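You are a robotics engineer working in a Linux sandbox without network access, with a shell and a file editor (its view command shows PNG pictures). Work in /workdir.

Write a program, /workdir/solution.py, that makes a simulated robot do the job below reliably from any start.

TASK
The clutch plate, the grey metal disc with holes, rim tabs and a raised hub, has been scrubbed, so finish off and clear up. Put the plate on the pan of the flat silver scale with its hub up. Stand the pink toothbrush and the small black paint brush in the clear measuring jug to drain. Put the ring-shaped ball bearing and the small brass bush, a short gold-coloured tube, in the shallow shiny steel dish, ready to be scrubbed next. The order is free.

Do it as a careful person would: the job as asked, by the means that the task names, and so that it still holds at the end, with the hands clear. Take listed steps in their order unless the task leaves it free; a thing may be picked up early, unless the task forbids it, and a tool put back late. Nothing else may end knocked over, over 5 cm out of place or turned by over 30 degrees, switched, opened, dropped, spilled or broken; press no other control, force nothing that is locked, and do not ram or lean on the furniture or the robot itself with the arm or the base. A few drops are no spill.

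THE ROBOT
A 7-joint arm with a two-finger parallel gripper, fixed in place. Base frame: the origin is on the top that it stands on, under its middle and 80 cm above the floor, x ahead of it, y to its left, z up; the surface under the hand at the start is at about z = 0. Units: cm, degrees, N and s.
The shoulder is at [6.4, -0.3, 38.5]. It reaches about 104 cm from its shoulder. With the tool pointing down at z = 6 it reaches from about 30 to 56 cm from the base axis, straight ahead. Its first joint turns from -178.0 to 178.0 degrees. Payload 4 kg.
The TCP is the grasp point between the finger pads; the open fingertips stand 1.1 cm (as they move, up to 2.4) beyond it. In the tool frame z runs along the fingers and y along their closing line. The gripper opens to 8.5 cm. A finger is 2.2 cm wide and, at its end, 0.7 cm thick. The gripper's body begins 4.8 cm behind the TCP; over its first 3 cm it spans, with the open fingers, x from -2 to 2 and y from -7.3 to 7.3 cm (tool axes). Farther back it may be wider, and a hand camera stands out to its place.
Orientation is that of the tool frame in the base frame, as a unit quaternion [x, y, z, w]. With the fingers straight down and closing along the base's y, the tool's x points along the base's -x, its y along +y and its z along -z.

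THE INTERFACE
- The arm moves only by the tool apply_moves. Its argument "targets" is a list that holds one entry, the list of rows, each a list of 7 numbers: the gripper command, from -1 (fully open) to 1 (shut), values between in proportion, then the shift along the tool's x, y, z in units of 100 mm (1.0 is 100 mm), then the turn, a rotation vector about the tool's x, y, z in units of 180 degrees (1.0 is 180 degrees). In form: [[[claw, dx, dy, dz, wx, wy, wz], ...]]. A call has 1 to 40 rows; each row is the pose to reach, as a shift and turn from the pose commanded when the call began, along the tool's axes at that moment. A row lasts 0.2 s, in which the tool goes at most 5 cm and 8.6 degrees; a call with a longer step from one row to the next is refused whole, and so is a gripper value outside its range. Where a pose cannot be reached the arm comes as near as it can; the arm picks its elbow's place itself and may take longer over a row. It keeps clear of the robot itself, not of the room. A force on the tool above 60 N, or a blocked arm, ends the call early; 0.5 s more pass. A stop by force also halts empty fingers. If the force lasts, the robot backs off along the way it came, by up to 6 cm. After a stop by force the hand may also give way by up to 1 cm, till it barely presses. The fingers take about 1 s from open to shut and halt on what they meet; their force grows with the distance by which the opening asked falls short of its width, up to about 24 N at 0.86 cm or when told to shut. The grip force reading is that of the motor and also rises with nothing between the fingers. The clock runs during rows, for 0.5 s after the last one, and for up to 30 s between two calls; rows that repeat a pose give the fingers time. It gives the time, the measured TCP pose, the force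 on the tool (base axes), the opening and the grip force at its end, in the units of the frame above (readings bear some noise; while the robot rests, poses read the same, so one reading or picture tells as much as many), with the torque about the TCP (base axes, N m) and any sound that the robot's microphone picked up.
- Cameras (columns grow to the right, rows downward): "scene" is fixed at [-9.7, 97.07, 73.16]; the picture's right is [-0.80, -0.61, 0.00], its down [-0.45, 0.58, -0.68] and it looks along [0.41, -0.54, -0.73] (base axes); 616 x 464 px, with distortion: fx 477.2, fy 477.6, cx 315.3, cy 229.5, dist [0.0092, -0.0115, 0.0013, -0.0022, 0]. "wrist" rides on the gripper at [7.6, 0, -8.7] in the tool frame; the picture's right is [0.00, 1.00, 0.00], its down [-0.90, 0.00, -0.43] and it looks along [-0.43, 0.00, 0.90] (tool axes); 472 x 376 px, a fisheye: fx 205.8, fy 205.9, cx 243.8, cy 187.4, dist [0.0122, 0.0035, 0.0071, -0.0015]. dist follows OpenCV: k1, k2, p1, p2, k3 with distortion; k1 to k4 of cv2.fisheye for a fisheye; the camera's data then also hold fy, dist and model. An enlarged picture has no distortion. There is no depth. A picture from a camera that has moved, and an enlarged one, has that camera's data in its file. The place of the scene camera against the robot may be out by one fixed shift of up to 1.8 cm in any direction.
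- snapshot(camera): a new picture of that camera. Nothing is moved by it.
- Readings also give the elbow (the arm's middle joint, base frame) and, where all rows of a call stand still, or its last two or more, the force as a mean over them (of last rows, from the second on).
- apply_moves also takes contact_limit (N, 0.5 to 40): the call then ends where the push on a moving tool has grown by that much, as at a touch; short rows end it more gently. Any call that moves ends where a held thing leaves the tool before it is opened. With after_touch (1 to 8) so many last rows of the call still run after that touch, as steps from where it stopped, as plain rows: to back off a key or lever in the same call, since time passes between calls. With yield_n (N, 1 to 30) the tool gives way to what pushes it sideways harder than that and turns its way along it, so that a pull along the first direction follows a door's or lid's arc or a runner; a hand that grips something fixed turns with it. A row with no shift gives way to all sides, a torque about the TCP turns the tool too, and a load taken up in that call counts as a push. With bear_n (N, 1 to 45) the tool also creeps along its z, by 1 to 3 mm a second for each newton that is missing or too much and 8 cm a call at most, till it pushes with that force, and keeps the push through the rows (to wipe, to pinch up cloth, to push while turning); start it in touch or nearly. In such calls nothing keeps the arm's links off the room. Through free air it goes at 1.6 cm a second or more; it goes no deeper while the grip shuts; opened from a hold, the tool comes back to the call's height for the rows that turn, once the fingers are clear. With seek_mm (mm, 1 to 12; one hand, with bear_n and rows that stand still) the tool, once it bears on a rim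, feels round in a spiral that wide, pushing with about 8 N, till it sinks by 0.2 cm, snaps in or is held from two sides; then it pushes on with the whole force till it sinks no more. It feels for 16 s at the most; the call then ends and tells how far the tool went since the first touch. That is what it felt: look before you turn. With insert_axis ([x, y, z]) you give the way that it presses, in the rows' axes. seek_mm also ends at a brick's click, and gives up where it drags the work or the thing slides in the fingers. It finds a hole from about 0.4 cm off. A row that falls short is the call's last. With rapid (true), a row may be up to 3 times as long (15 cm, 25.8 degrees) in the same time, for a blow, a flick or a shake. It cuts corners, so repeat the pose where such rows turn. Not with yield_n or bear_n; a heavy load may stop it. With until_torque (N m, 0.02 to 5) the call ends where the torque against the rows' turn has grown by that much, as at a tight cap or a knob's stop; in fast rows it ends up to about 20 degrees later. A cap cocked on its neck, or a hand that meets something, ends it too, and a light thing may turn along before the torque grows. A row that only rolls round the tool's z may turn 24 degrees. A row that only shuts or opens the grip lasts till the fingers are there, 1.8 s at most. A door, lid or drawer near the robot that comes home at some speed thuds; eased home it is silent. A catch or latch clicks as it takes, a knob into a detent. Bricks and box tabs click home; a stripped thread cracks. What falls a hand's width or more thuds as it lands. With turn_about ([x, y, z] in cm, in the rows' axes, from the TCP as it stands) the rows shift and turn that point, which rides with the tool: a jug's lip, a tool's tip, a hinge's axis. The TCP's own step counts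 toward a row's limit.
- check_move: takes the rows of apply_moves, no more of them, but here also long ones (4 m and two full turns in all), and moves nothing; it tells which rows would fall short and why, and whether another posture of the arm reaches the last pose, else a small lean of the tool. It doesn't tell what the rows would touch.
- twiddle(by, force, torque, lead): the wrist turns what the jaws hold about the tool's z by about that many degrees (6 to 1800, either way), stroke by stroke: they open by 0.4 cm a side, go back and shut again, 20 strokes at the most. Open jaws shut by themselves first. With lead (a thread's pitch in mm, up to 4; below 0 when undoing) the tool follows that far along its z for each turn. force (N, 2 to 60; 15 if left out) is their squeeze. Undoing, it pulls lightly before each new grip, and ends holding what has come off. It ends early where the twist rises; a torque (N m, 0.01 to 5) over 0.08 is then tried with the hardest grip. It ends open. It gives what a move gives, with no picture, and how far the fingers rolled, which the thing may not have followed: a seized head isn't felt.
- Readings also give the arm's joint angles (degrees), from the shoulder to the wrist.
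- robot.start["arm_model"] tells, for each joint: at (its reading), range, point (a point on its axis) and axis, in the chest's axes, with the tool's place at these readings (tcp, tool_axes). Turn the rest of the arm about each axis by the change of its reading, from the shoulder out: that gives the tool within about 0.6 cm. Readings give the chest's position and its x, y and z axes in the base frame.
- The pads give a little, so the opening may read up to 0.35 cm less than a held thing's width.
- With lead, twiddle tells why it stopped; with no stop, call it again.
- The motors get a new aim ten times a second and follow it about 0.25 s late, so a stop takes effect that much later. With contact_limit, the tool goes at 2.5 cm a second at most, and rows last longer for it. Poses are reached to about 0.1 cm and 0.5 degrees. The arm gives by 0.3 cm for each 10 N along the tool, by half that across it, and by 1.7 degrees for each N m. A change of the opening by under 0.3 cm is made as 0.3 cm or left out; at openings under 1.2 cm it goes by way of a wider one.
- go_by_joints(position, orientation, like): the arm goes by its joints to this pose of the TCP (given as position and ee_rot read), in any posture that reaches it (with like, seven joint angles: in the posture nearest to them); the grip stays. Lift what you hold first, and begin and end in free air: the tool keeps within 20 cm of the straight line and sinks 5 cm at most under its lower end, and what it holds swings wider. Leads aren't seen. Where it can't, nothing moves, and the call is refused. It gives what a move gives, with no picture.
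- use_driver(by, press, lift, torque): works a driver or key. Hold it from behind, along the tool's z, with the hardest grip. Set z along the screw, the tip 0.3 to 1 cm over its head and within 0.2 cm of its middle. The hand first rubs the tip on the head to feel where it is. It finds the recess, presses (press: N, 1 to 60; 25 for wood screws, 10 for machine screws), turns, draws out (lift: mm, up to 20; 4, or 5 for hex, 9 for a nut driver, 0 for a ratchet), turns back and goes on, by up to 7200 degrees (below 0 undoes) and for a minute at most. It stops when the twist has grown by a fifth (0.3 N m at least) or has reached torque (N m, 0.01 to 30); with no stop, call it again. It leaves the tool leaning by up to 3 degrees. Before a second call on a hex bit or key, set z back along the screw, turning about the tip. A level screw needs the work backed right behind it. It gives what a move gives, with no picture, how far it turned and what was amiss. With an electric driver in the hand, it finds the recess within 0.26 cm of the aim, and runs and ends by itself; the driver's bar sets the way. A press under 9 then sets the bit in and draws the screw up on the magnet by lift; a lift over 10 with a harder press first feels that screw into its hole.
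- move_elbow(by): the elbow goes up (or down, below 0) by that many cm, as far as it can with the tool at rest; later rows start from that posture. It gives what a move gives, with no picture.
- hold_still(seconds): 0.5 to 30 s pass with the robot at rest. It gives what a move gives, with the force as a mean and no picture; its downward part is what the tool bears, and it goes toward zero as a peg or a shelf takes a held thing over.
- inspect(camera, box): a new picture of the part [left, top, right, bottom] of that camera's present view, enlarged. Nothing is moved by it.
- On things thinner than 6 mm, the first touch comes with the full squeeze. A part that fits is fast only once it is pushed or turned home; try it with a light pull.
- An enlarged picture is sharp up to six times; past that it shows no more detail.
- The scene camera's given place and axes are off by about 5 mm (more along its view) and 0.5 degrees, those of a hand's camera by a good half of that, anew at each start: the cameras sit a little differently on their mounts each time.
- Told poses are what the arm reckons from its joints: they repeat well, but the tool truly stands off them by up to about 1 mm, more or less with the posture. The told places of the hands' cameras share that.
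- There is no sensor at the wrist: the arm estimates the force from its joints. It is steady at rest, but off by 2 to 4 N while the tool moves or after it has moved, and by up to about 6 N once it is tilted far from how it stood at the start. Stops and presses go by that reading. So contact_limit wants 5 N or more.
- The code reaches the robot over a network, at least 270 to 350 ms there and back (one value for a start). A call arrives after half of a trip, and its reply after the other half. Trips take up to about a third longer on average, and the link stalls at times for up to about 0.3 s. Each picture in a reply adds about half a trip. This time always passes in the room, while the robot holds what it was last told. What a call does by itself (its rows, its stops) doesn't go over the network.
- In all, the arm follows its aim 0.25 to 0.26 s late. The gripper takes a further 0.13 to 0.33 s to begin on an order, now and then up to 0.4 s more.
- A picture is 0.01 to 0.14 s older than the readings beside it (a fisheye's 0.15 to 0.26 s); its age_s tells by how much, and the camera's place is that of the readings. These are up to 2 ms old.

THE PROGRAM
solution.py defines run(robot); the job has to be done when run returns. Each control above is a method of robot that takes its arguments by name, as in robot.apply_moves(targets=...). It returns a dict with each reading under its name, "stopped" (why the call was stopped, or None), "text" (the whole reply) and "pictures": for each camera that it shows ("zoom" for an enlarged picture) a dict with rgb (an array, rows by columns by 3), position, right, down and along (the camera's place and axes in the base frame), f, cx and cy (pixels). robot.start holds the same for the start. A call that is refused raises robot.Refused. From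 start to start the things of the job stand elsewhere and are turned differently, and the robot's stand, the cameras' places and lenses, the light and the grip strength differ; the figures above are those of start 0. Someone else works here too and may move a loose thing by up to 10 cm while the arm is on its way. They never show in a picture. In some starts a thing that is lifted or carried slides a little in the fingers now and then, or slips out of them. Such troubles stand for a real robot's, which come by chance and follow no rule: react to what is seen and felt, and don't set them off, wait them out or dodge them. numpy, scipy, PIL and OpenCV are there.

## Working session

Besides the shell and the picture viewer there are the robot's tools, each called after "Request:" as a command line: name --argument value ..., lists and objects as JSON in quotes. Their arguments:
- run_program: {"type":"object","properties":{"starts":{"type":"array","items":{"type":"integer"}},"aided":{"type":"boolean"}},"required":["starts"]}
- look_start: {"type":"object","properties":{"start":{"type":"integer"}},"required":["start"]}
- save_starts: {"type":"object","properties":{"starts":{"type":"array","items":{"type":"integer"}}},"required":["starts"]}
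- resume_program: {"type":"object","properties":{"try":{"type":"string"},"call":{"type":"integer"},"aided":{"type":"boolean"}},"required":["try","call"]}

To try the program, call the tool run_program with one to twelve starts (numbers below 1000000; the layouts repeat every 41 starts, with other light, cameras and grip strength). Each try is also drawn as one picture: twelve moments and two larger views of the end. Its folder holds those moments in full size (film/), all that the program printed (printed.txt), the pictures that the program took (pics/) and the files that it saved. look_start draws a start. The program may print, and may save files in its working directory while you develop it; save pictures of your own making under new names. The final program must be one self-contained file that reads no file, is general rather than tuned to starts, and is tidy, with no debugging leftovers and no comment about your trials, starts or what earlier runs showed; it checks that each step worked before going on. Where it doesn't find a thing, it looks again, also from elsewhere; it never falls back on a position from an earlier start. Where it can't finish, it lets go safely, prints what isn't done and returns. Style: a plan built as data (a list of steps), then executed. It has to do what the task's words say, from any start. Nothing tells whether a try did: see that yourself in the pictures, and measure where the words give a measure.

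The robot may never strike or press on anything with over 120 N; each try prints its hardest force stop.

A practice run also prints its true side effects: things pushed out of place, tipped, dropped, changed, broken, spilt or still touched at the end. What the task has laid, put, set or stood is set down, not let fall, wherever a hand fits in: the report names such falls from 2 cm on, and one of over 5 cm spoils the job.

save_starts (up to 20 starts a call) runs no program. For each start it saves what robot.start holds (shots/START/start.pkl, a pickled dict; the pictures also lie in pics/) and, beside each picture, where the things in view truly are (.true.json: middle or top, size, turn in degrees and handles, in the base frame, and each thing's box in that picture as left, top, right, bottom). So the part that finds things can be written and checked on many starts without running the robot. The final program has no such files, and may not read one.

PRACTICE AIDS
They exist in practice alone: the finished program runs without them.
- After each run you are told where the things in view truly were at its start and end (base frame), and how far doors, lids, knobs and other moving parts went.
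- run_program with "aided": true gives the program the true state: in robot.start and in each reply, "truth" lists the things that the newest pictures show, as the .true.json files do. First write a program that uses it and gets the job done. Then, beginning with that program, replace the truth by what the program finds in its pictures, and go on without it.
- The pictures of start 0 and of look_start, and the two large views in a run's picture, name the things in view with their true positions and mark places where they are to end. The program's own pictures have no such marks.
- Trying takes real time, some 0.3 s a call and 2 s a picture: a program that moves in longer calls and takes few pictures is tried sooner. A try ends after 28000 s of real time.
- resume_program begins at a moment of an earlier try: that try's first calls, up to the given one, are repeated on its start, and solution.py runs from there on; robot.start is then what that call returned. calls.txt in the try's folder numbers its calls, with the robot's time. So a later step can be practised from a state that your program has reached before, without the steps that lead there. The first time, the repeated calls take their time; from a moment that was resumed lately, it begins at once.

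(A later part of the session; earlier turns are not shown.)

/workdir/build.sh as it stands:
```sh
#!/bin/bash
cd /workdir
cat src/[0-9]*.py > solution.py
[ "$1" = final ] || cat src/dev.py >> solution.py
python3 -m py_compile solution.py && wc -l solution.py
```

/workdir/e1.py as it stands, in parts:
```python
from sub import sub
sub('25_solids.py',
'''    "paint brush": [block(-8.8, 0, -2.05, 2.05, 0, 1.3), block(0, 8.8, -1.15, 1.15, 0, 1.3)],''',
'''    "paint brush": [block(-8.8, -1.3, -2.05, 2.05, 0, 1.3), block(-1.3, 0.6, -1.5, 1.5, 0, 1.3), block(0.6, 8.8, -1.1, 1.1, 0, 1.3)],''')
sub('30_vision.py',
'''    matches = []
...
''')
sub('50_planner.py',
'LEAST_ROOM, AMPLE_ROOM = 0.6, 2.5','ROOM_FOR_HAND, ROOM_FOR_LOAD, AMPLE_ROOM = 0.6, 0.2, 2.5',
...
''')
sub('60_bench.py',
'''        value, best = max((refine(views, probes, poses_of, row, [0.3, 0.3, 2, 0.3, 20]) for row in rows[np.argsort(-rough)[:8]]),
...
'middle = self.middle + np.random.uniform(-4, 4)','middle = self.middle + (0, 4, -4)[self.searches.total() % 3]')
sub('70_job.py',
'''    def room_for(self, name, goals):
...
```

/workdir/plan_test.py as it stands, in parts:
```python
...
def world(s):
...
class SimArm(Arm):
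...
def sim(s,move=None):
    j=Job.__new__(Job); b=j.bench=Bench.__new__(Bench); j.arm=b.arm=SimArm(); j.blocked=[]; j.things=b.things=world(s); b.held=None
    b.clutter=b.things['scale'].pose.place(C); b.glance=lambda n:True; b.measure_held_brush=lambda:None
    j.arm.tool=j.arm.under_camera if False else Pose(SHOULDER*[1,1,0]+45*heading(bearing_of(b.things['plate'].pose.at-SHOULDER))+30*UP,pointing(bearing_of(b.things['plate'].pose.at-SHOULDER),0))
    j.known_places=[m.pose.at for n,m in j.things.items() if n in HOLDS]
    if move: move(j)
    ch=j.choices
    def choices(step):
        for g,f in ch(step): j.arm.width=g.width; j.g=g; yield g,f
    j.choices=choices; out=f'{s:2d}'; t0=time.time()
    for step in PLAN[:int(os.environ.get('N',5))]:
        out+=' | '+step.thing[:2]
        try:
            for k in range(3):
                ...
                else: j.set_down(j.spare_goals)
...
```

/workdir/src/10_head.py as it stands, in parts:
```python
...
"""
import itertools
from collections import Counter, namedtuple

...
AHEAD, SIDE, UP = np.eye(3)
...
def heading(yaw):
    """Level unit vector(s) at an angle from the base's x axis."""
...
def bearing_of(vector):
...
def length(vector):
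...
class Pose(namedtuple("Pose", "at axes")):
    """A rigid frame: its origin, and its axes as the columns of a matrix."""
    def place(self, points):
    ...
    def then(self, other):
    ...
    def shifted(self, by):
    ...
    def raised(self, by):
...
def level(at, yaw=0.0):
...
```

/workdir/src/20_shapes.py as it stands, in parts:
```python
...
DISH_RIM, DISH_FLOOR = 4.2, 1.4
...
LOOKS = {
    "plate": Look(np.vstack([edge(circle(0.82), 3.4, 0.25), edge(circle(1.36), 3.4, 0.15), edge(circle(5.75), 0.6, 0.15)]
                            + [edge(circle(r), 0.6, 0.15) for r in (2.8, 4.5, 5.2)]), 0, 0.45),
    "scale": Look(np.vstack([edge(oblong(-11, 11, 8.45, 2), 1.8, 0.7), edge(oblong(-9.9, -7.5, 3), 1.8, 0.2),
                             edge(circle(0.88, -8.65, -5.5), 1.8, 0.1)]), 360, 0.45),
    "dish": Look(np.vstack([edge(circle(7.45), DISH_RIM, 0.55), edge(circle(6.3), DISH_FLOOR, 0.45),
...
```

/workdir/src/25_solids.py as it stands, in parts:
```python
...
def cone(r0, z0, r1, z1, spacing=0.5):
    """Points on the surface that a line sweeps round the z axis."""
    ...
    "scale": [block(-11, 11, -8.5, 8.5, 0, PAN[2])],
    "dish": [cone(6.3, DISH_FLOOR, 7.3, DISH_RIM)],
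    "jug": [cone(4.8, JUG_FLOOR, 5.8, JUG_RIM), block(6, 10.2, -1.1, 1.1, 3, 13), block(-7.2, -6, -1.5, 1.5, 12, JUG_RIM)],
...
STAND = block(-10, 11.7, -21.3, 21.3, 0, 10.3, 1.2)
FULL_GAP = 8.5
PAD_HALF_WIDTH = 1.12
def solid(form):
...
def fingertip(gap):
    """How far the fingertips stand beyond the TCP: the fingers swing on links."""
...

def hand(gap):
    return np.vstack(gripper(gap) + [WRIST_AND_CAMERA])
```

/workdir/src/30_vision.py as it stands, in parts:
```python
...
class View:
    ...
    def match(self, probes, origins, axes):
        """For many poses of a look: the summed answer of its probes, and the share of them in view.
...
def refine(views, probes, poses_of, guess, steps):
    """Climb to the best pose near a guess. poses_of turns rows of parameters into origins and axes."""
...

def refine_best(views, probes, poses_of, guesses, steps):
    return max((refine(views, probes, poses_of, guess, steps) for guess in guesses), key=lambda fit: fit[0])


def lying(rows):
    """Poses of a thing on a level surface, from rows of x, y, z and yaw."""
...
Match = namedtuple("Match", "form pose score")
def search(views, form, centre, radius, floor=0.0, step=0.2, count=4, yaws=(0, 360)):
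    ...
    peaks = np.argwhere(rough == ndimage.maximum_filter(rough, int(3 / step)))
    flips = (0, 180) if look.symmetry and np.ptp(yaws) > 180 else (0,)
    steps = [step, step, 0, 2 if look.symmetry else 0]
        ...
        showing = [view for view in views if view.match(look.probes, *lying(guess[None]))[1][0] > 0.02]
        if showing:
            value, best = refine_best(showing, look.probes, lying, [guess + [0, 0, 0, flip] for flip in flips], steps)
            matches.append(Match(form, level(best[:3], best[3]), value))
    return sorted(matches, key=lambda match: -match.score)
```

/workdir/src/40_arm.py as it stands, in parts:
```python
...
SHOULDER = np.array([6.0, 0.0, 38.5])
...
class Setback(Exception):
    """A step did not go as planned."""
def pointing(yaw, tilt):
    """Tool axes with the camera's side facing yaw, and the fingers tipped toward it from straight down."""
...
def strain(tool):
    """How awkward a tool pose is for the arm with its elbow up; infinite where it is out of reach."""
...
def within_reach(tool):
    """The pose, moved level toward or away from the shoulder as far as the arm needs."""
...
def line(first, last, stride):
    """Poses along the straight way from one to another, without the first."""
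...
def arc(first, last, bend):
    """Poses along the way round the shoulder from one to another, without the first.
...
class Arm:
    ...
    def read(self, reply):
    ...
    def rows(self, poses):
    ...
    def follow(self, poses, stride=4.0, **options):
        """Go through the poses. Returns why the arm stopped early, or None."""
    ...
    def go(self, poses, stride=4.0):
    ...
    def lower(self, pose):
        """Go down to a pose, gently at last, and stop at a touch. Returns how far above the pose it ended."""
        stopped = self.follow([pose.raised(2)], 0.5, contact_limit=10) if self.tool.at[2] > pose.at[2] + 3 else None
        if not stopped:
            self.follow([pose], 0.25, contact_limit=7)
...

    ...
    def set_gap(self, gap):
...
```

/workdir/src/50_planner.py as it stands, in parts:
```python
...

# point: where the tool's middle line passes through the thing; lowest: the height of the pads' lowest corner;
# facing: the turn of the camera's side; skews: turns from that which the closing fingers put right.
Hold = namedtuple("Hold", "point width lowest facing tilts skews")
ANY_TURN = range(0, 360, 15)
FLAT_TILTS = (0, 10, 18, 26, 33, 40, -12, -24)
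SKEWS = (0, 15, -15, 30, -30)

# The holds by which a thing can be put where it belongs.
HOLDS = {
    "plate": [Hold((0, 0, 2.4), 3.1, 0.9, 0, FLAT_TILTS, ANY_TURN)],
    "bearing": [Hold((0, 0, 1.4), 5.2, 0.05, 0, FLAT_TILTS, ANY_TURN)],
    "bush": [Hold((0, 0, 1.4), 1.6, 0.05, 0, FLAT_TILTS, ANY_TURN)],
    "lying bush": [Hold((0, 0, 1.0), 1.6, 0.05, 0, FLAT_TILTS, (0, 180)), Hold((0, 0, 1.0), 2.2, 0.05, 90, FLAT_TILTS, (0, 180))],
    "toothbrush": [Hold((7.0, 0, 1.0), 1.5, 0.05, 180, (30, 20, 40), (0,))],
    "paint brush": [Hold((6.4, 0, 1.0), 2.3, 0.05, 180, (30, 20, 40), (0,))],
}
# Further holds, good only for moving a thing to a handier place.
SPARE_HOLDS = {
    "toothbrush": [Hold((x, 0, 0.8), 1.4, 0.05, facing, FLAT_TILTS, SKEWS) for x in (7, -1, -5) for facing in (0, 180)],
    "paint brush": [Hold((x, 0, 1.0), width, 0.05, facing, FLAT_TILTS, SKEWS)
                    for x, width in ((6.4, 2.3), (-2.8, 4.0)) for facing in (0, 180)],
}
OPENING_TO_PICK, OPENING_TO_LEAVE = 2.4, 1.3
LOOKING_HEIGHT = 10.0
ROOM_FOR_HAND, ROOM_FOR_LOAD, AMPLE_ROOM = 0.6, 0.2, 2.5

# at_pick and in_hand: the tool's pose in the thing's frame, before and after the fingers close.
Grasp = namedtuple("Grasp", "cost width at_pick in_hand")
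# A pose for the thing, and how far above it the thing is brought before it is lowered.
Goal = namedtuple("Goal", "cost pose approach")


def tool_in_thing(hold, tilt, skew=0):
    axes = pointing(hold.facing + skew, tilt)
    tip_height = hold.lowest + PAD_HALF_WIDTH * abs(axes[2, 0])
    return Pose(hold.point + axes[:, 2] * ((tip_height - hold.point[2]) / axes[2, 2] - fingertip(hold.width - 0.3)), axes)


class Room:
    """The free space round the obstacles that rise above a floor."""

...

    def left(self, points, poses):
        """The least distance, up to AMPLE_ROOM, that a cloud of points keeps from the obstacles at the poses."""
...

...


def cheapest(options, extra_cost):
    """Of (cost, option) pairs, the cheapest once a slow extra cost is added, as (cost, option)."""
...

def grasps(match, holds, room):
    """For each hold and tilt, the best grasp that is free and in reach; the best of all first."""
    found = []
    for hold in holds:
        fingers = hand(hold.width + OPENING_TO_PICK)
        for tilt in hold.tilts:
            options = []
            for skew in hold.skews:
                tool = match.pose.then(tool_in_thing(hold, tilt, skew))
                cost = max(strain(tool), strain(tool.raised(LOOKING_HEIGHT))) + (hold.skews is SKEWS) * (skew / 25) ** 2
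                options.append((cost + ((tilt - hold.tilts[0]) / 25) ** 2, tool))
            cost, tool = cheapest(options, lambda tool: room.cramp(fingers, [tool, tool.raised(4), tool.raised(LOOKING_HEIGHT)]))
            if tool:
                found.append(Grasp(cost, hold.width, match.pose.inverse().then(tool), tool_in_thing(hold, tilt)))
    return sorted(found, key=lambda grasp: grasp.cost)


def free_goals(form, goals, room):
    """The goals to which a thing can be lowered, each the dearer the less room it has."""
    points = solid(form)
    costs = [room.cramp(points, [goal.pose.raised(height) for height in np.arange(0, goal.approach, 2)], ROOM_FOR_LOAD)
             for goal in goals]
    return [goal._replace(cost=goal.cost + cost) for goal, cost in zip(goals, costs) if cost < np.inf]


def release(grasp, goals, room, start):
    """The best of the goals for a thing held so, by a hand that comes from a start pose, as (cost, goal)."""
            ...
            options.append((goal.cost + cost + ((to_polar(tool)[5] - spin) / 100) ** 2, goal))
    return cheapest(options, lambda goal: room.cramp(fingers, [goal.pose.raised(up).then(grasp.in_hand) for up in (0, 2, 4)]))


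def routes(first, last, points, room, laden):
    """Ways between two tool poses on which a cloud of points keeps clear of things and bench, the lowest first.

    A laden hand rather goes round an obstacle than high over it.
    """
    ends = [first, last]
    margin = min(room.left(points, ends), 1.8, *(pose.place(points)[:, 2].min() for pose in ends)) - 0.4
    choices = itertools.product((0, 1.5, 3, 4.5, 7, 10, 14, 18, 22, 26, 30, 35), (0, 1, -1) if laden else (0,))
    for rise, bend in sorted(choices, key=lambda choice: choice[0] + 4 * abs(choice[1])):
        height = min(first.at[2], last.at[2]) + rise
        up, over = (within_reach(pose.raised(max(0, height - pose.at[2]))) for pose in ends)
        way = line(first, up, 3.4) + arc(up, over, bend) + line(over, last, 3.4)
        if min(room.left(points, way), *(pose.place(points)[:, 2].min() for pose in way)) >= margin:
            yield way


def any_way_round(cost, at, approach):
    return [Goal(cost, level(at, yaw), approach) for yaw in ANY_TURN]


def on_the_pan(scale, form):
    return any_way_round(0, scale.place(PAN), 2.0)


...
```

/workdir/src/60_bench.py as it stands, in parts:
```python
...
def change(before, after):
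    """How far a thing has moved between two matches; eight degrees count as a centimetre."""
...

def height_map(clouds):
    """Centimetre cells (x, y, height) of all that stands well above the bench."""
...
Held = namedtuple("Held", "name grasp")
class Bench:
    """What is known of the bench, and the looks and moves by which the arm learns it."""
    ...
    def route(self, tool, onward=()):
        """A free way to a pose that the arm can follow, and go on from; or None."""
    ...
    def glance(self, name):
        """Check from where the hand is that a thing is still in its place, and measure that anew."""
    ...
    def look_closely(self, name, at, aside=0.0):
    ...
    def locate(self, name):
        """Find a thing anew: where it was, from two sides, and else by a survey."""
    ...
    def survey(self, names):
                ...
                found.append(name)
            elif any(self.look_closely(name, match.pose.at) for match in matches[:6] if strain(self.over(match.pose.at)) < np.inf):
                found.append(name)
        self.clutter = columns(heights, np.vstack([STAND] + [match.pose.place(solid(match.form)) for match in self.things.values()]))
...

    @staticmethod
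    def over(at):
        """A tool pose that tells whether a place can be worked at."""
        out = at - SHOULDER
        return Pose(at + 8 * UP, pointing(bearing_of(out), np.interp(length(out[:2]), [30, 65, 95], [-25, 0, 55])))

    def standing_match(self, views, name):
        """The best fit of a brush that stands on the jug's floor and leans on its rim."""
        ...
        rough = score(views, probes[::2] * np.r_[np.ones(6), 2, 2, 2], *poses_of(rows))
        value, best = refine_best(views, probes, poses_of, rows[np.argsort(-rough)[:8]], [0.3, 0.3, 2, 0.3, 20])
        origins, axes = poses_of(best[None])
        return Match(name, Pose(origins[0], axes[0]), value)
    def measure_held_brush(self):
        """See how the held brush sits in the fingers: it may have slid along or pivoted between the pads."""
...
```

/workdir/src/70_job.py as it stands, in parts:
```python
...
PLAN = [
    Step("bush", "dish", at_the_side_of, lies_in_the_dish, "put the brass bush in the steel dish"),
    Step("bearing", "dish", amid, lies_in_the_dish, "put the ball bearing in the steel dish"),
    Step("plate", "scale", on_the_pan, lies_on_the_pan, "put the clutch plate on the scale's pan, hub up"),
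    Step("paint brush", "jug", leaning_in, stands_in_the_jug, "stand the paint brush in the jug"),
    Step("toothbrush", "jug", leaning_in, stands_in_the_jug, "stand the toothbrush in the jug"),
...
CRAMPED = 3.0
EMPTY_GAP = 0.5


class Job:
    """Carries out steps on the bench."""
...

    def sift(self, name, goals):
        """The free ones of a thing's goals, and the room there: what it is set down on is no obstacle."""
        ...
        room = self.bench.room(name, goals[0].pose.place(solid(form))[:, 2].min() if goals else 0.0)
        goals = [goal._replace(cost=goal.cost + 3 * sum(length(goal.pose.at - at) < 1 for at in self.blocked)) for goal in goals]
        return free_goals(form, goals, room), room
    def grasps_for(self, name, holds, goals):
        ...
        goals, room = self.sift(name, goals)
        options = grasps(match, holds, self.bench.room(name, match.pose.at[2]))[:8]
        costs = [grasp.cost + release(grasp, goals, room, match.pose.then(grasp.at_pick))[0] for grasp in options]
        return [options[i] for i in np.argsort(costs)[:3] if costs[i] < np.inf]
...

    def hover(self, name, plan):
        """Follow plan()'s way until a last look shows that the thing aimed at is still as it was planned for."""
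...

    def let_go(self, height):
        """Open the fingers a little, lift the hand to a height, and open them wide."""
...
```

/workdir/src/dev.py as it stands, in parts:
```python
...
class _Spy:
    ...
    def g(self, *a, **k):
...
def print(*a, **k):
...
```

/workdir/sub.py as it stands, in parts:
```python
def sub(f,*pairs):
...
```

```bash
cd /workdir && cat > e2.py <<'E'
from sub import sub
sub('25_solids.py','cone(6.3, DISH_FLOOR, 7.3, DISH_RIM)','cone(6.3, DISH_FLOOR, 7.4, DISH_RIM)')
sub('30_vision.py',
'flips = (0, 180) if look.symmetry and np.ptp(yaws) > 180 else (0,)','flips = (0, 180) if look.symmetry == 360 and np.ptp(yaws) > 180 else (0,)',
'''        if showing:
            value, best = refine_best(showing, look.probes, lying, [guess + [0, 0, 0, flip] for flip in flips], steps)
''','''        for flip in flips if showing else ():
            value, best = refine(showing, look.probes, lying, guess + [0, 0, 0, flip], steps)
''',
'''def refine_best(views, probes, poses_of, guesses, steps):
    return max((refine(views, probes, poses_of, guess, steps) for guess in guesses), key=lambda fit: fit[0])


''','')
sub('60_bench.py',
'''        value, best = refine_best(views, probes, poses_of, rows[np.argsort(-rough)[:8]], [0.3, 0.3, 2, 0.3, 20])
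''','''        fits = [refine(views, probes, poses_of, row, [0.3, 0.3, 2, 0.3, 20]) for row in rows[np.argsort(-rough)[:8]]]
        value, best = max(fits, key=lambda fit: fit[0])
''',
'''            elif any(self.look_closely(name, match.pose.at) for match in matches[:6] if strain(self.over(match.pose.at)) < np.inf):
''','''            elif any(self.look_closely(name, at) for at in places_to_try(matches)[:6]):
''',
'''    @staticmethod
    def over(at):
        """A tool pose that tells whether a place can be worked at."""
        out = at - SHOULDER
        return Pose(at + 8 * UP, pointing(bearing_of(out), np.interp(length(out[:2]), [30, 65, 95], [-25, 0, 55])))

''','',
'''def height_map(clouds):''','''def places_to_try(matches):
    """The places of the matches that lie apart from those before them, and within the arm's range."""
    places = []
    for at in (match.pose.at for match in matches):
        if 14 < length((at - SHOULDER)[:2]) < 98 and all(length(at - other) > 6 for other in places):
            places.append(at)
    return places


def height_map(clouds):''')
sub('50_planner.py',
'''# point: where the tool's middle line passes through the thing; lowest: the height of the pads' lowest corner;
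# facing: the turn of the camera's side; skews: turns from that which the closing fingers put right.
Hold = namedtuple("Hold", "point width lowest facing tilts skews")
ANY_TURN = range(0, 360, 15)
FLAT_TILTS = (0, 10, 18, 26, 33, 40, -12, -24)
SKEWS = (0, 15, -15, 30, -30)
''','''# point: where the tool's middle line passes through the thing; lowest: the height of the pads' lowest corner;
# facings: turns of the camera's side (all alike, or None for a round thing); tilts: the favourite first;
# skews: turns from the facing which the closing fingers put right.
Hold = namedtuple("Hold", "point width lowest facing tilts skews")
ANY_TURN = range(0, 360, 15)
FLAT_TILTS = (0, 10, 18, 26, 33, 40, -12, -24, -36)
SKEWS = (0, 15, -15, 30, -30)
''')
s=open('src/50_planner.py').read()
a=s.index('# point: where'); b=s.index('class Room:')
s=s[:a]+'''# point: where the tool's middle line passes through the thing; lowest: the height of the pads' lowest corner;
# facing: the turn of the camera's side (None where any turn will do); tilts: the favourite first;
# skews: turns from the facing that the closing fingers put right.
Hold = namedtuple("Hold", "point width lowest facing tilts skews")
ANY_TURN = range(0, 360, 15)
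FLAT_TILTS = (0, 10, 18, 26, 33, 40, -12, -24, -36)
SKEWS = (0, 15, -15, 30, -30)

# The holds by which a thing can be put where it belongs.
HOLDS = {
    "plate": [Hold((0, 0, 2.4), 3.1, 0.9, None, FLAT_TILTS, ANY_TURN)],
    "bearing": [Hold((0, 0, 1.4), 5.2, 0.05, None, FLAT_TILTS, ANY_TURN)],
    "bush": [Hold((0, 0, 1.4), 1.6, 0.05, None, FLAT_TILTS, ANY_TURN)],
    "lying bush": [Hold((0, 0, 1.0), width, 0.05, facing, FLAT_TILTS, SKEWS[:count])
                   for width, facing, count in ((1.6, 0, 5), (1.6, 180, 5), (2.2, 90, 3), (2.2, 270, 3))],
    "toothbrush": [Hold((7.0, 0, 1.0), 1.5, 0.05, 180, (30, 20, 40), (0,))],
    "paint brush": [Hold((6.4, 0, 1.0), 2.3, 0.05, 180, (30, 20, 40), (0,))],
}
# Further holds, good only for moving a thing to a handier place.
SPARE_HOLDS = {
    "toothbrush": [Hold((x, 0, 0.8), 1.4, 0.05, facing, FLAT_TILTS, SKEWS) for x in (7, 3, -1, -6) for facing in (0, 180)],
    "paint brush": [Hold((x, 0, 1.0), width, 0.05, facing, FLAT_TILTS, SKEWS)
                    for x, width in ((6.4, 2.3), (2.6, 1.6), (-2.8, 4.0)) for facing in (0, 180)],
}
OPENING_TO_PICK, OPENING_TO_LEAVE = 2.4, 1.3
LOOKING_HEIGHT, LIFT = 10.0, 4.5
ROOM_FOR_HAND, ROOM_FOR_LOAD, ROOM_ON_THE_WAY, AMPLE_ROOM = 0.7, 0.2, 1.4, 2.5

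# at_pick and in_hand: the tool's pose in the thing's frame, before and after the fingers close.
Grasp = namedtuple("Grasp", "cost width opening at_pick in_hand")
# A pose for the thing, and how far above it the thing is brought before it is lowered.
Goal = namedtuple("Goal", "cost pose approach")


def tool_in_thing(hold, tilt, skew=0):
    axes = pointing((hold.facing or 0) + skew, tilt)
    tip_height = hold.lowest + PAD_HALF_WIDTH * abs(axes[2, 0])
    return Pose(hold.point + axes[:, 2] * ((tip_height - hold.point[2]) / axes[2, 2] - fingertip(hold.width - 0.3)), axes)


def backed_off(tool, rise):
    """The tool, drawn back along its fingers until it is so much higher."""
    return tool.shifted(tool.axes[:, 2] * rise / tool.axes[2, 2])


'''+s[b:]
a=s.index('def grasps('); b=s.index('def free_goals(')
s=s[:a]+'''def grasps(match, holds, room):
    """For each hold and tilt, the best grasp that is free and in reach; the best of all first."""
    def cramp(grasp):
        tool = match.pose.then(grasp.at_pick)
        return room.cramp(hand(grasp.opening), [backed_off(tool, rise) for rise in (0, 1, 2, 3, 4, 5, 7, LOOKING_HEIGHT)])

    found = []
    for hold, tilt in ((hold, tilt) for hold in holds for tilt in hold.tilts):
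        options = []
        for skew in hold.skews:
            askew = 0 if hold.facing is None else np.radians(abs(skew))
            opening = (hold.width + OPENING_TO_PICK + 2 * PAD_HALF_WIDTH * np.sin(askew)) / np.cos(askew)
            tool = match.pose.then(tool_in_thing(hold, tilt, skew))
            cost = max(strain(tool), strain(backed_off(tool, LOOKING_HEIGHT))) + ((tilt - hold.tilts[0]) / 25) ** 2 + 5 * askew ** 2
            if opening <= FULL_GAP:
                options.append((cost, Grasp(0, hold.width, opening, tool_in_thing(hold, tilt, skew), tool_in_thing(hold, tilt))))
        cost, grasp = cheapest(options, cramp)
        if grasp:
            found.append(grasp._replace(cost=cost))
    return sorted(found, key=lambda grasp: grasp.cost)


'''+s[b:]
a=s.index('def routes('); b=s.index('def any_way_round(')
s=s[:a]+'''def routes(first, last, points, room, laden):
    """Ways between two tool poses on which a cloud of points keeps clear of things and bench, the lowest first.

    A laden hand rather goes round an obstacle than high over it.
    """
    def clearance(pose):
        return min(room.left(points, [pose]), pose.place(points)[:, 2].min())

    def is_clear(pose):
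        needed = min(ROOM_ON_THE_WAY, *(least - 0.4 + 0.1 * length(pose.at - end.at) for end, least in ends))
        return clearance(pose) >= needed

    ends = [(end, clearance(end)) for end in (first, last)]
    choices = itertools.product((0, 1.5, 3, 4.5, 7, 10, 14, 18, 22, 26, 30, 35), (0, 1, -1) if laden else (0,))
    for rise, bend in sorted(choices, key=lambda choice: choice[0] + 4 * abs(choice[1])):
        height = min(first.at[2], last.at[2]) + rise
        up, over = (within_reach(end.raised(max(0, height - end.at[2]))) for end in (first, last))
        way = line(first, up, 3.4) + arc(up, over, bend) + line(over, last, 3.4)
        if all(is_clear(pose) for a, b in zip([first, *way], way) for pose in line(a, b, 1.3)):
            yield way


'''+s[b:]
s=s.replace('np.arange(0, goal.approach, 2)], ROOM_FOR_LOAD','np.arange(0, goal.approach, 1.5)], ROOM_FOR_LOAD').replace('for up in (0, 2, 4)]))','for up in range(6)]))')
open('src/50_planner.py','w').write(s)
sub('25_solids.py','def hand(gap):','@functools.lru_cache\ndef hand(gap):')
sub('10_head.py','import itertools\n','import functools\nimport itertools\n')
s=open('src/70_job.py').read()
a=s.index('    def hover('); b=s.index('    def let_go(')
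s=s[:a]+'''    def close_in(self, name, plan, aim):
        """Bring the hand to just above its work at a thing, which may be moved meanwhile. Returns what aim() does.

        plan() gives a way to a place for looking and a choice; aim(choice, planned match) makes the last free move.
        """
        confirmed = False
        for _ in range(5):
            planned = self.things[name]
            way, choice = plan()
            self.arm.go(way)
            seen = self.bench.glance(name)
            if not seen and not confirmed:
                self.bench.locate(name)
            measured = self.things[name]
            steady = change(planned, measured) < STEADY
            if steady and (seen or confirmed):
                aimed = aim(choice, planned)
                self.bench.glance(name)
                steady = change(measured, self.things[name]) < STEADY
                if steady:
                    return aimed
            confirmed = steady
        raise Setback(f"the {name} does not stay in place")

    def pick(self, step):
        """Take the thing up. Returns whether the grasp serves to finish the step."""
        def plan():
            for grasp, final in self.choices(step):
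                tool = self.things[step.thing].pose.then(grasp.at_pick)
                way = self.bench.route(backed_off(tool, LOOKING_HEIGHT), [tool])
                if way:
                    return way, (grasp, final)
            raise Setback(f"there is no way to grasp the {step.thing}")

        def aim(choice, planned):
            pose = self.things[step.thing].pose
            tool = (pose if LOOKS[planned.form].symmetry == 360 else Pose(pose.at, planned.pose.axes)).then(choice[0].at_pick)
            self.arm.set_gap(choice[0].opening)
            self.arm.go([backed_off(tool, LIFT)])
            return tool, *choice

        tool, grasp, final = self.close_in(step.thing, plan, aim)
        if self.arm.lower(tool) > 0.5:
            self.blocked.append(tool)
            self.arm.follow([backed_off(tool, LIFT)])
            raise Setback(f"the fingers met something above the {step.thing}")
        self.arm.set_gap(0)
        if not max(EMPTY_GAP, grasp.width - 0.9) < self.arm.gap < grasp.width + 0.6:
            self.blocked.append(tool)
            self.arm.set_gap(grasp.opening)
            self.arm.follow([backed_off(tool, LIFT)])
            raise Setback(f"the fingers missed the {step.thing}")
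        self.bench.held = Held(step.thing, grasp)
        self.arm.go([backed_off(tool, LIFT)], 1.5)
        return final

    def set_down(self, goals_of, target=None):
        """Carry the held thing to the best of goals_of(its form), lower it, let go and lift the hand clear."""
        name = self.bench.held.name
        form = self.things[name].form

        def plan():
            goals, room = self.sift(name, goals_of(form))
            grasp = self.bench.held.grasp
            for _ in range(6):
                _, goal = release(grasp, goals, room, self.arm.tool)
                if not goal:
                    break
                tool = goal.pose.then(grasp.in_hand)
                way = self.bench.route(tool.raised(goal.approach), [tool])
                if way:
                    return way, goal
                goals = [other for other in goals if not np.allclose(other.pose.axes, goal.pose.axes)]
            raise Setback(f"there is no way to set the {name} down")

        def aim(goal, planned):
            if target == "jug":
                self.bench.measure_held_brush()
            pose = goal.pose.shifted(self.things[target].pose.at - planned.pose.at)
            self.arm.go([pose.then(self.bench.held.grasp.in_hand).raised(goal.approach)])
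            return goal._replace(pose=pose)

        if target:
            goal = self.close_in(target, plan, aim)
        else:
            way, goal = plan()
            self.arm.go(way)
        if self.arm.gap < EMPTY_GAP:
            raise Setback(f"the {name} slipped out of the fingers")
        if self.arm.lower(goal.pose.then(self.bench.held.grasp.in_hand).raised(-0.1)) > 1.5:
            self.blocked.append(goal.pose)
            raise Setback(f"the {name} met something on the way down")
        self.things[name] = self.things[name]._replace(pose=goal.pose)
        self.let_go(self.arm.tool.at[2] + 8)

'''+s[b:]
open('src/70_job.py','w').write(s)
sub('70_job.py','EMPTY_GAP = 0.5\n','EMPTY_GAP = 0.5\nSTEADY = 1.3\n',
'goal.cost + 3 * sum(length(goal.pose.at - at) < 1 for at in self.blocked))','goal.cost + self.distrust(goal.pose, 180))',
'''        options = grasps(match, holds, self.bench.room(name, match.pose.at[2]))[:8]
''','''        options = [grasp._replace(cost=grasp.cost + self.distrust(match.pose.then(grasp.at_pick), 12))
                   for grasp in grasps(match, holds, self.bench.room(name, match.pose.at[2]))[:10]]
''',
'''    def sift(self''','''    def distrust(self, pose, angle):
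        """A cost for being at a pose, or turned from it by less than an angle, at which something went wrong before."""
        return 3 * sum(length(pose.at - other.at) < 1.2 and Rotation.from_matrix(pose.axes.T @ other.axes).magnitude()
                       <= np.radians(angle) for other in self.blocked)

    def sift(self''')
sub('40_arm.py','''        stopped = self.follow([pose.raised(2)], 0.5, contact_limit=10) if self.tool.at[2] > pose.at[2] + 3 else None
''','''        back = self.tool.at - pose.at
        stopped = self.follow([pose.shifted(2 * back / back[2])], 0.5, contact_limit=10) if back[2] > 3 else None
''')
E
python3 e2.py; cat > moved_test.py <<'E'
from plan_test import *
import itertools
def foot(m): return m.pose.place(solid(m.form))[:,:2]
def trial(seed):
    rng=np.random.default_rng(seed); s=int(rng.integers(41)); th=world(s); C2=th['scale'].pose.place(C)
    k=int(rng.integers(5)); step=PLAN[k]; n=step.thing
    for st in PLAN[:k]: del th[st.thing]
    form='lying bush' if n=='bush' and rng.random()<.4 else n
    others={o:foot(m) for o,m in th.items() if o!=n}; others['clutter']=C2[:,:2]; others['stand']=STAND[:,:2]
    trees={o:cKDTree(p) for o,p in others.items()}
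    for _ in range(60):
        m=Match(form,level(th[n].pose.at+rng.uniform(4,10)*heading(rng.uniform(0,360)),th[n].pose.yaw+rng.uniform(-180,180)*(1 if 'brush' not in n else .25)),1)
        f=foot(m); g={o:t.query(f)[0].min() for o,t in trees.items()}; o=min(g,key=g.get)
        ins=any(length(m.pose.at-th[q].pose.at)<7 for q in ('dish','jug','scale'))
        if .45<g[o]<1.5 and not ins: break
    else: return
    j=Job.__new__(Job); b=j.bench=Bench.__new__(Bench); j.arm=b.arm=SimArm(); j.blocked=[]; w=world(s); j.known_places=[w[q].pose.at for q in w if q in HOLDS]
    th[n]=m; j.things=b.things=th; b.held=None; b.clutter=C2
    t0=time.time(); c=next(j.choices(step),None)
    if c:
        G,fin=c; tool=m.pose.then(G.at_pick); r=b.room(n).left(hand(G.opening),[backed_off(tool,h) for h in np.arange(0,10,.5)])
    print(seed,s,form,'by',o,f'{g[o]:.1f} r{length((m.pose.at-SHOULDER)[:2]):.0f}',f"{'final' if fin else 'stage'} c{G.cost:.1f} t{np.degrees(np.arcsin(G.in_hand.axes[2,0])):.0f} room {r:.1f}" if c else 'NONE',f'{time.time()-t0:.0f}s',flush=True)
if __name__=='__main__':
    for i in eval(sys.argv[1]): trial(i)
E
(python3 moved_test.py "range(0,160,2)" > /tmp/m1.txt & python3 moved_test.py "range(1,160,2)" > /tmp/m2.txt; wait); cat /tmp/m1.txt /tmp/m2.txt | wc -l; cat /tmp/m1.txt /tmp/m2.txt | grep -E "NONE|room 0|room 1\.[01]"; cat /tmp/m1.txt /tmp/m2.txt | awk '{print $NF}' | sort -n | tail -2
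```

```text
146
36 15 lying bush by bearing 1.1 r49 final c2.2 t0 room 1.1 3s
84 26 paint brush by clutter 0.5 r60 NONE 7s
102 18 bush by bearing 0.9 r47 final c2.4 t0 room 1.0 3s
112 7 bush by stand 1.3 r21 final c5.8 t18 room 0.7 1s
142 0 lying bush by scale 0.7 r61 final c5.5 t40 room 0.9 4s
144 12 paint brush by toothbrush 1.4 r59 final c2.2 t20 room 1.1 6s
65 7 bush by jug 0.9 r30 NONE 3s
85 29 bush by stand 0.8 r23 NONE 1s
105 11 paint brush by clutter 0.6 r84 NONE 8s
113 11 lying bush by bearing 0.9 r65 final c2.7 t18 room 1.0 1s
15s
15s
```

```bash
cd /workdir && sed -i 's/b.glance=lambda n:True/b.glance=lambda n:True; j.arm.follow=j.arm.go/' plan_test.py && ./build.sh && (python3 plan_test.py "[11,5]" & python3 plan_test.py "[8,35]"; wait); cat /tmp/m1.txt /tmp/m2.txt | sort -k1n | awk '$NF+0>=9' | head -5
```

```text
1346 solution.py
 8 | bu t0 5>-2 c0.0 r1.2 h9 | be t10 1>12 c0.2 r1.4 h8 | pl t10 -5>3 c0.2 r2.5 h8 | pa St0 66>14 c0.2 r2.5 h7 t30 17>-20 c0.2 r2.3 h34 | to t30 -95>-20 c0.5 r1.3 h35 26s
11 | bu t33 43>-5 c1.9 r1.1 h9 | be t18 6>-5 c0.5 r1.2 h8 | pl t33 -34>-17 c1.8 r2.5 h8 | pa St26 43>9 c2.4 r2.5 h7 t20 10>34 c0.2 r1.9 h33 | to t30 -107>-60 c0.6 r1.2 h35 40s
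 5 | bu t40 -51>2 c2.7 r1.3 h9 | be t33 -2>2 c1.7 r0.9 h8 | pl t40 0>3 c2.6 r2.5 h8 | pa t30 -39>-51 c0.1 r2.0 h34 | to t30 -100>-52 c0.6 r1.3 h35 21s
35 | bu t-36 111>130 c2.7 r1.2 h9 | be t10 -4>-6 c0.2 r1.3 h8 | pl t33 -7>-2 c1.7 r2.5 h8 | pa St18 14>130 c1.4 r2.5 h8 t40 -59>-7 c0.4 r2.3 h34 | to t30 -107>-96 c0.6 r1.2 h35 42s
0 34 paint brush by clutter 0.8 r68 stage c0.8 t0 room 2.3 10s
5 27 toothbrush by clutter 0.6 r43 stage c0.2 t0 room 2.5 10s
7 38 paint brush by clutter 0.8 r65 stage c0.3 t0 room 2.5 10s
8 29 bearing by plate 0.6 r55 final c0.2 t0 room 2.3 10s
20 36 bearing by plate 1.3 r49 final c0.0 t0 room 2.5 12s
```

Request:
run_program --starts '[8,50,55,57]' --aided true

```text
start 8: the program ran to its end; ended at 646 s after 335 calls; force stops 0; side effects: none; picture: runs/016_start8/film.png
truly, at the start (base frame, cm): clutch plate middle [45.9, 40.2, 1.7], turned -20.0 degrees; parts scale pan top [44.8, 60.0, 1.8], turned -90.0 degrees; toothbrush middle [44.1, 21.9, 0.7], turned 125.0 degrees; measuring jug middle [29.0, 6.5, 7.3], turned -90.0 degrees; oil brush middle [62.6, 32.7, 0.7], turned 98.0 degrees; ball bearing middle [27.4, 46.2, 0.8], turned -54.0 degrees; bolt dish middle [21.2, 67.1, 2.1], turned -78.0 degrees; brass bush middle [16.4, 41.9, 1.1], turned -24.0 degrees; fan cowl middle [43.9, -10.0, 2.3], turned -60.0 degrees; 14 mm T wrench middle [82.7, 2.1, 21.1], turned -90.0 degrees
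truly, at the end (base frame, cm): clutch plate middle [44.3, 59.8, 3.5], turned -5.0 degrees; parts scale pan top [44.8, 60.0, 1.8], turned -90.0 degrees; toothbrush middle [30.0, 9.3, 8.4], turned 111.0 degrees; measuring jug middle [29.0, 6.5, 7.3], turned -90.0 degrees; oil brush middle [27.4, 5.7, 8.8], turned 60.0 degrees; ball bearing middle [21.7, 68.0, 2.2], turned -54.0 degrees; bolt dish middle [21.2, 67.1, 2.1], turned -78.0 degrees; brass bush middle [20.2, 63.1, 2.5], turned -27.0 degrees
truly, parts that move: parts scale tare button slides from 0 (shut) to 2 (open) mm: -0 at the start, -0 to -0 on the way, -0 at the end
Setback: the arm stopped short (stopped in row 7: the held thing left the tool; the commanded pose is now the measured one).
Done: put the brass bush in the steel dish
Done: put the ball bearing in the steel dish
Done: put the clutch plate on the scale's pan, hub up
Done: stand the paint brush in the jug
Done: stand the toothbrush in the jug

start 50: the program ran to its end; ended at 639 s after 720 calls; force stops 0; side effects: none; picture: runs/016_start50/film.png
truly, at the start (base frame, cm): clutch plate middle [54.0, 13.3, 1.7], turned -27.0 degrees; parts scale pan top [81.2, 17.8, 1.8], turned -135.0 degrees; toothbrush middle [53.7, -8.6, 0.7], turned 80.0 degrees; measuring jug middle [32.2, -8.8, 7.3], turned -135.0 degrees; oil brush middle [82.7, -6.2, 0.7], turned -118.0 degrees; ball bearing middle [35.4, 6.6, 0.8], turned -57.0 degrees; bolt dish middle [61.7, 34.4, 2.1], turned 74.0 degrees; brass bush middle [45.3, 2.0, 1.1], turned -141.0 degrees
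truly, at the end (base frame, cm): clutch plate middle [54.0, 13.3, 1.7], turned -27.0 degrees; parts scale pan top [81.2, 17.8, 1.8], turned -135.0 degrees; toothbrush middle [53.7, -8.6, 0.7], turned 80.0 degrees; measuring jug middle [32.2, -8.8, 7.3], turned -135.0 degrees; oil brush middle [82.7, -6.2, 0.7], turned -118.0 degrees; ball bearing middle [35.4, 6.6, 0.8], turned -57.0 degrees; bolt dish middle [61.7, 34.4, 2.1], turned 74.0 degrees; brass bush middle [45.3, 2.0, 1.1], turned -141.0 degrees
tback: there is no free way.
Setback: there is no free way.
Setback: there is no free way.
Setback: there is no free way.
Setback: there is no free way.
Setback: there is no free way.
Setback: there is no free way.
Setback: there is no free way.
Setback: there is no free way.
Setback: there is no free way.
Setback: there is no free way.
Setback: there is no free way.
Setback: there is no free way.
Setback: there is no free way.
Setback: there is no free way.
Setback: there is no free way.
Setback: there is no free way.
Setback: there is no free way.
Setback: there is no free way.
Setback: there is no free way.
Setback: there is no free way.
Setback: there is no free way.
Setback: there is no free way.
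Setback: there is no free way.
Setback: there is no free way.
Setback: there is no free way.
Setback: there is no free way.
Setback: there is no free way.
Setback: there is no free way.
Setback: there is no free way.
Setback: there is no free way.
Setback: there is no free way.
Setback: there is no free way.
Setback: there is no free way.
Setback: there is no free way.
Setback: there is no free way.
Setback: there is no free way.
Setback: there is no free way.
Setback: there is no free way.
Setback: there is no free way.
Setback: there is no free way.
Setback: there is no free way.
Setback: there is no free way.
Setback: there is no free way.
Setback: there is no free way.
Setback: there is no free way.
Setback: there is no free way.
Setback: there is no free way.
Setback: there is no free way.
Setback: there is no free way.
Setback: there is no free way.
Setback: there is no free way.
Setback: there is no free way.
Setback: there is no free way.
Setback: there is no free way.
Setback: there is no free way.
Setback: there is no free way.
Setback: there is no free way.
Setback: there is no free way.
Setback: there is no free way.
Setback: there is no free way.
Setback: there is no free way.
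Setback: there is no free way.
Setback: there is no free way.
Setback: there is no free way.
Setback: there is no free way.
Setback: there is no free way.
Setback: there is no free way.
Setback: there is no free way.
Setback: there is no free way.
Setback: there is no free way.
Setback: there is no free way.
Setback: there is no free way.
NOT DONE: put the brass bush in the steel dish
NOT DONE: put the ball bearing in the steel dish
NOT DONE: put the clutch plate on the scale's pan, hub up
NOT DONE: stand the paint brush in the jug
NOT DONE: stand the toothbrush in the jug

start 55: the program ran to its end; ended at 637 s after 341 calls; force stops 0; side effects: none; picture: runs/016_start55/film.png
truly, at the start (base frame, cm): clutch plate middle [26.3, 47.4, 1.7], turned 2.0 degrees; parts scale pan top [44.8, 70.0, 1.8], turned -90.0 degrees; toothbrush middle [44.1, 31.9, 0.7], turned 125.0 degrees; measuring jug middle [28.3, 21.6, 7.3], turned -80.0 degrees; oil brush middle [58.4, 48.4, 0.7], turned -152.0 degrees; ball bearing middle [17.8, 61.0, 0.8], turned 103.0 degrees; bolt dish middle [18.0, 75.9, 2.1], turned 0.0 degrees; brass bush middle [38.6, 19.5, 1.1], turned -146.0 degrees
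truly, at the end (base frame, cm): clutch plate middle [44.8, 70.1, 3.5], turned 3.0 degrees; parts scale pan top [44.8, 70.0, 1.8], turned -90.0 degrees; toothbrush middle [27.0, 26.6, 9.3], turned 90.0 degrees; measuring jug middle [28.3, 21.6, 7.3], turned -80.0 degrees; oil brush middle [29.7, 20.8, 8.8], turned 120.0 degrees; ball bearing middle [18.0, 74.9, 2.2], turned 117.0 degrees; bolt dish middle [18.0, 75.9, 2.1], turned 0.0 degrees; brass bush middle [18.6, 79.6, 2.5], turned -162.0 degrees
truly, parts that move: parts scale tare button slides from 0 (shut) to 2 (open) mm: -0 at the start, -0 to -0 on the way, -0 at the end
Done: put the brass bush in the steel dish
Done: put the ball bearing in the steel dish
Done: put the clutch plate on the scale's pan, hub up
Done: stand the paint brush in the jug
Done: stand the toothbrush in the jug

start 57: the program ran to its end; ended at 557 s after 313 calls; force stops 0; side effects: none; picture: runs/016_start57/film.png
truly, at the start (base frame, cm): clutch plate middle [58.2, 1.1, 1.7], turned 163.0 degrees; parts scale pan top [74.1, 10.7, 1.8], turned -135.0 degrees; toothbrush middle [46.6, -15.7, 0.7], turned 80.0 degrees; measuring jug middle [29.3, -10.2, 7.3], turned -121.0 degrees; oil brush middle [64.9, -20.4, 0.7], turned 28.0 degrees; ball bearing middle [46.0, 14.8, 0.8], turned 25.0 degrees; bolt dish middle [54.7, 29.8, 2.1], turned 75.0 degrees; brass bush middle [43.1, 20.2, 1.1], turned -89.0 degrees
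truly, at the end (base frame, cm): clutch plate middle [74.2, 10.8, 3.5], turned 179.0 degrees; parts scale pan top [74.1, 10.7, 1.8], turned -135.0 degrees; toothbrush middle [29.5, -8.5, 8.5], turned 161.0 degrees; measuring jug middle [29.3, -10.2, 7.3], turned -121.0 degrees; oil brush middle [27.2, -9.0, 8.8], turned 1.0 degrees; ball bearing middle [55.9, 30.6, 2.2], turned 40.0 degrees; bolt dish middle [54.7, 29.8, 2.1], turned 75.0 degrees; brass bush middle [51.5, 28.0, 2.5], turned -165.0 degrees
truly, parts that move: parts scale tare button slides from 0 (shut) to 2 (open) mm: -0 at the start, -0 to -0 on the way, -0 at the end
Done: put the brass bush in the steel dish
Done: put the ball bearing in the steel dish
Done: put the clutch plate on the scale's pan, hub up
Done: stand the paint brush in the jug
Done: stand the toothbrush in the jug
```

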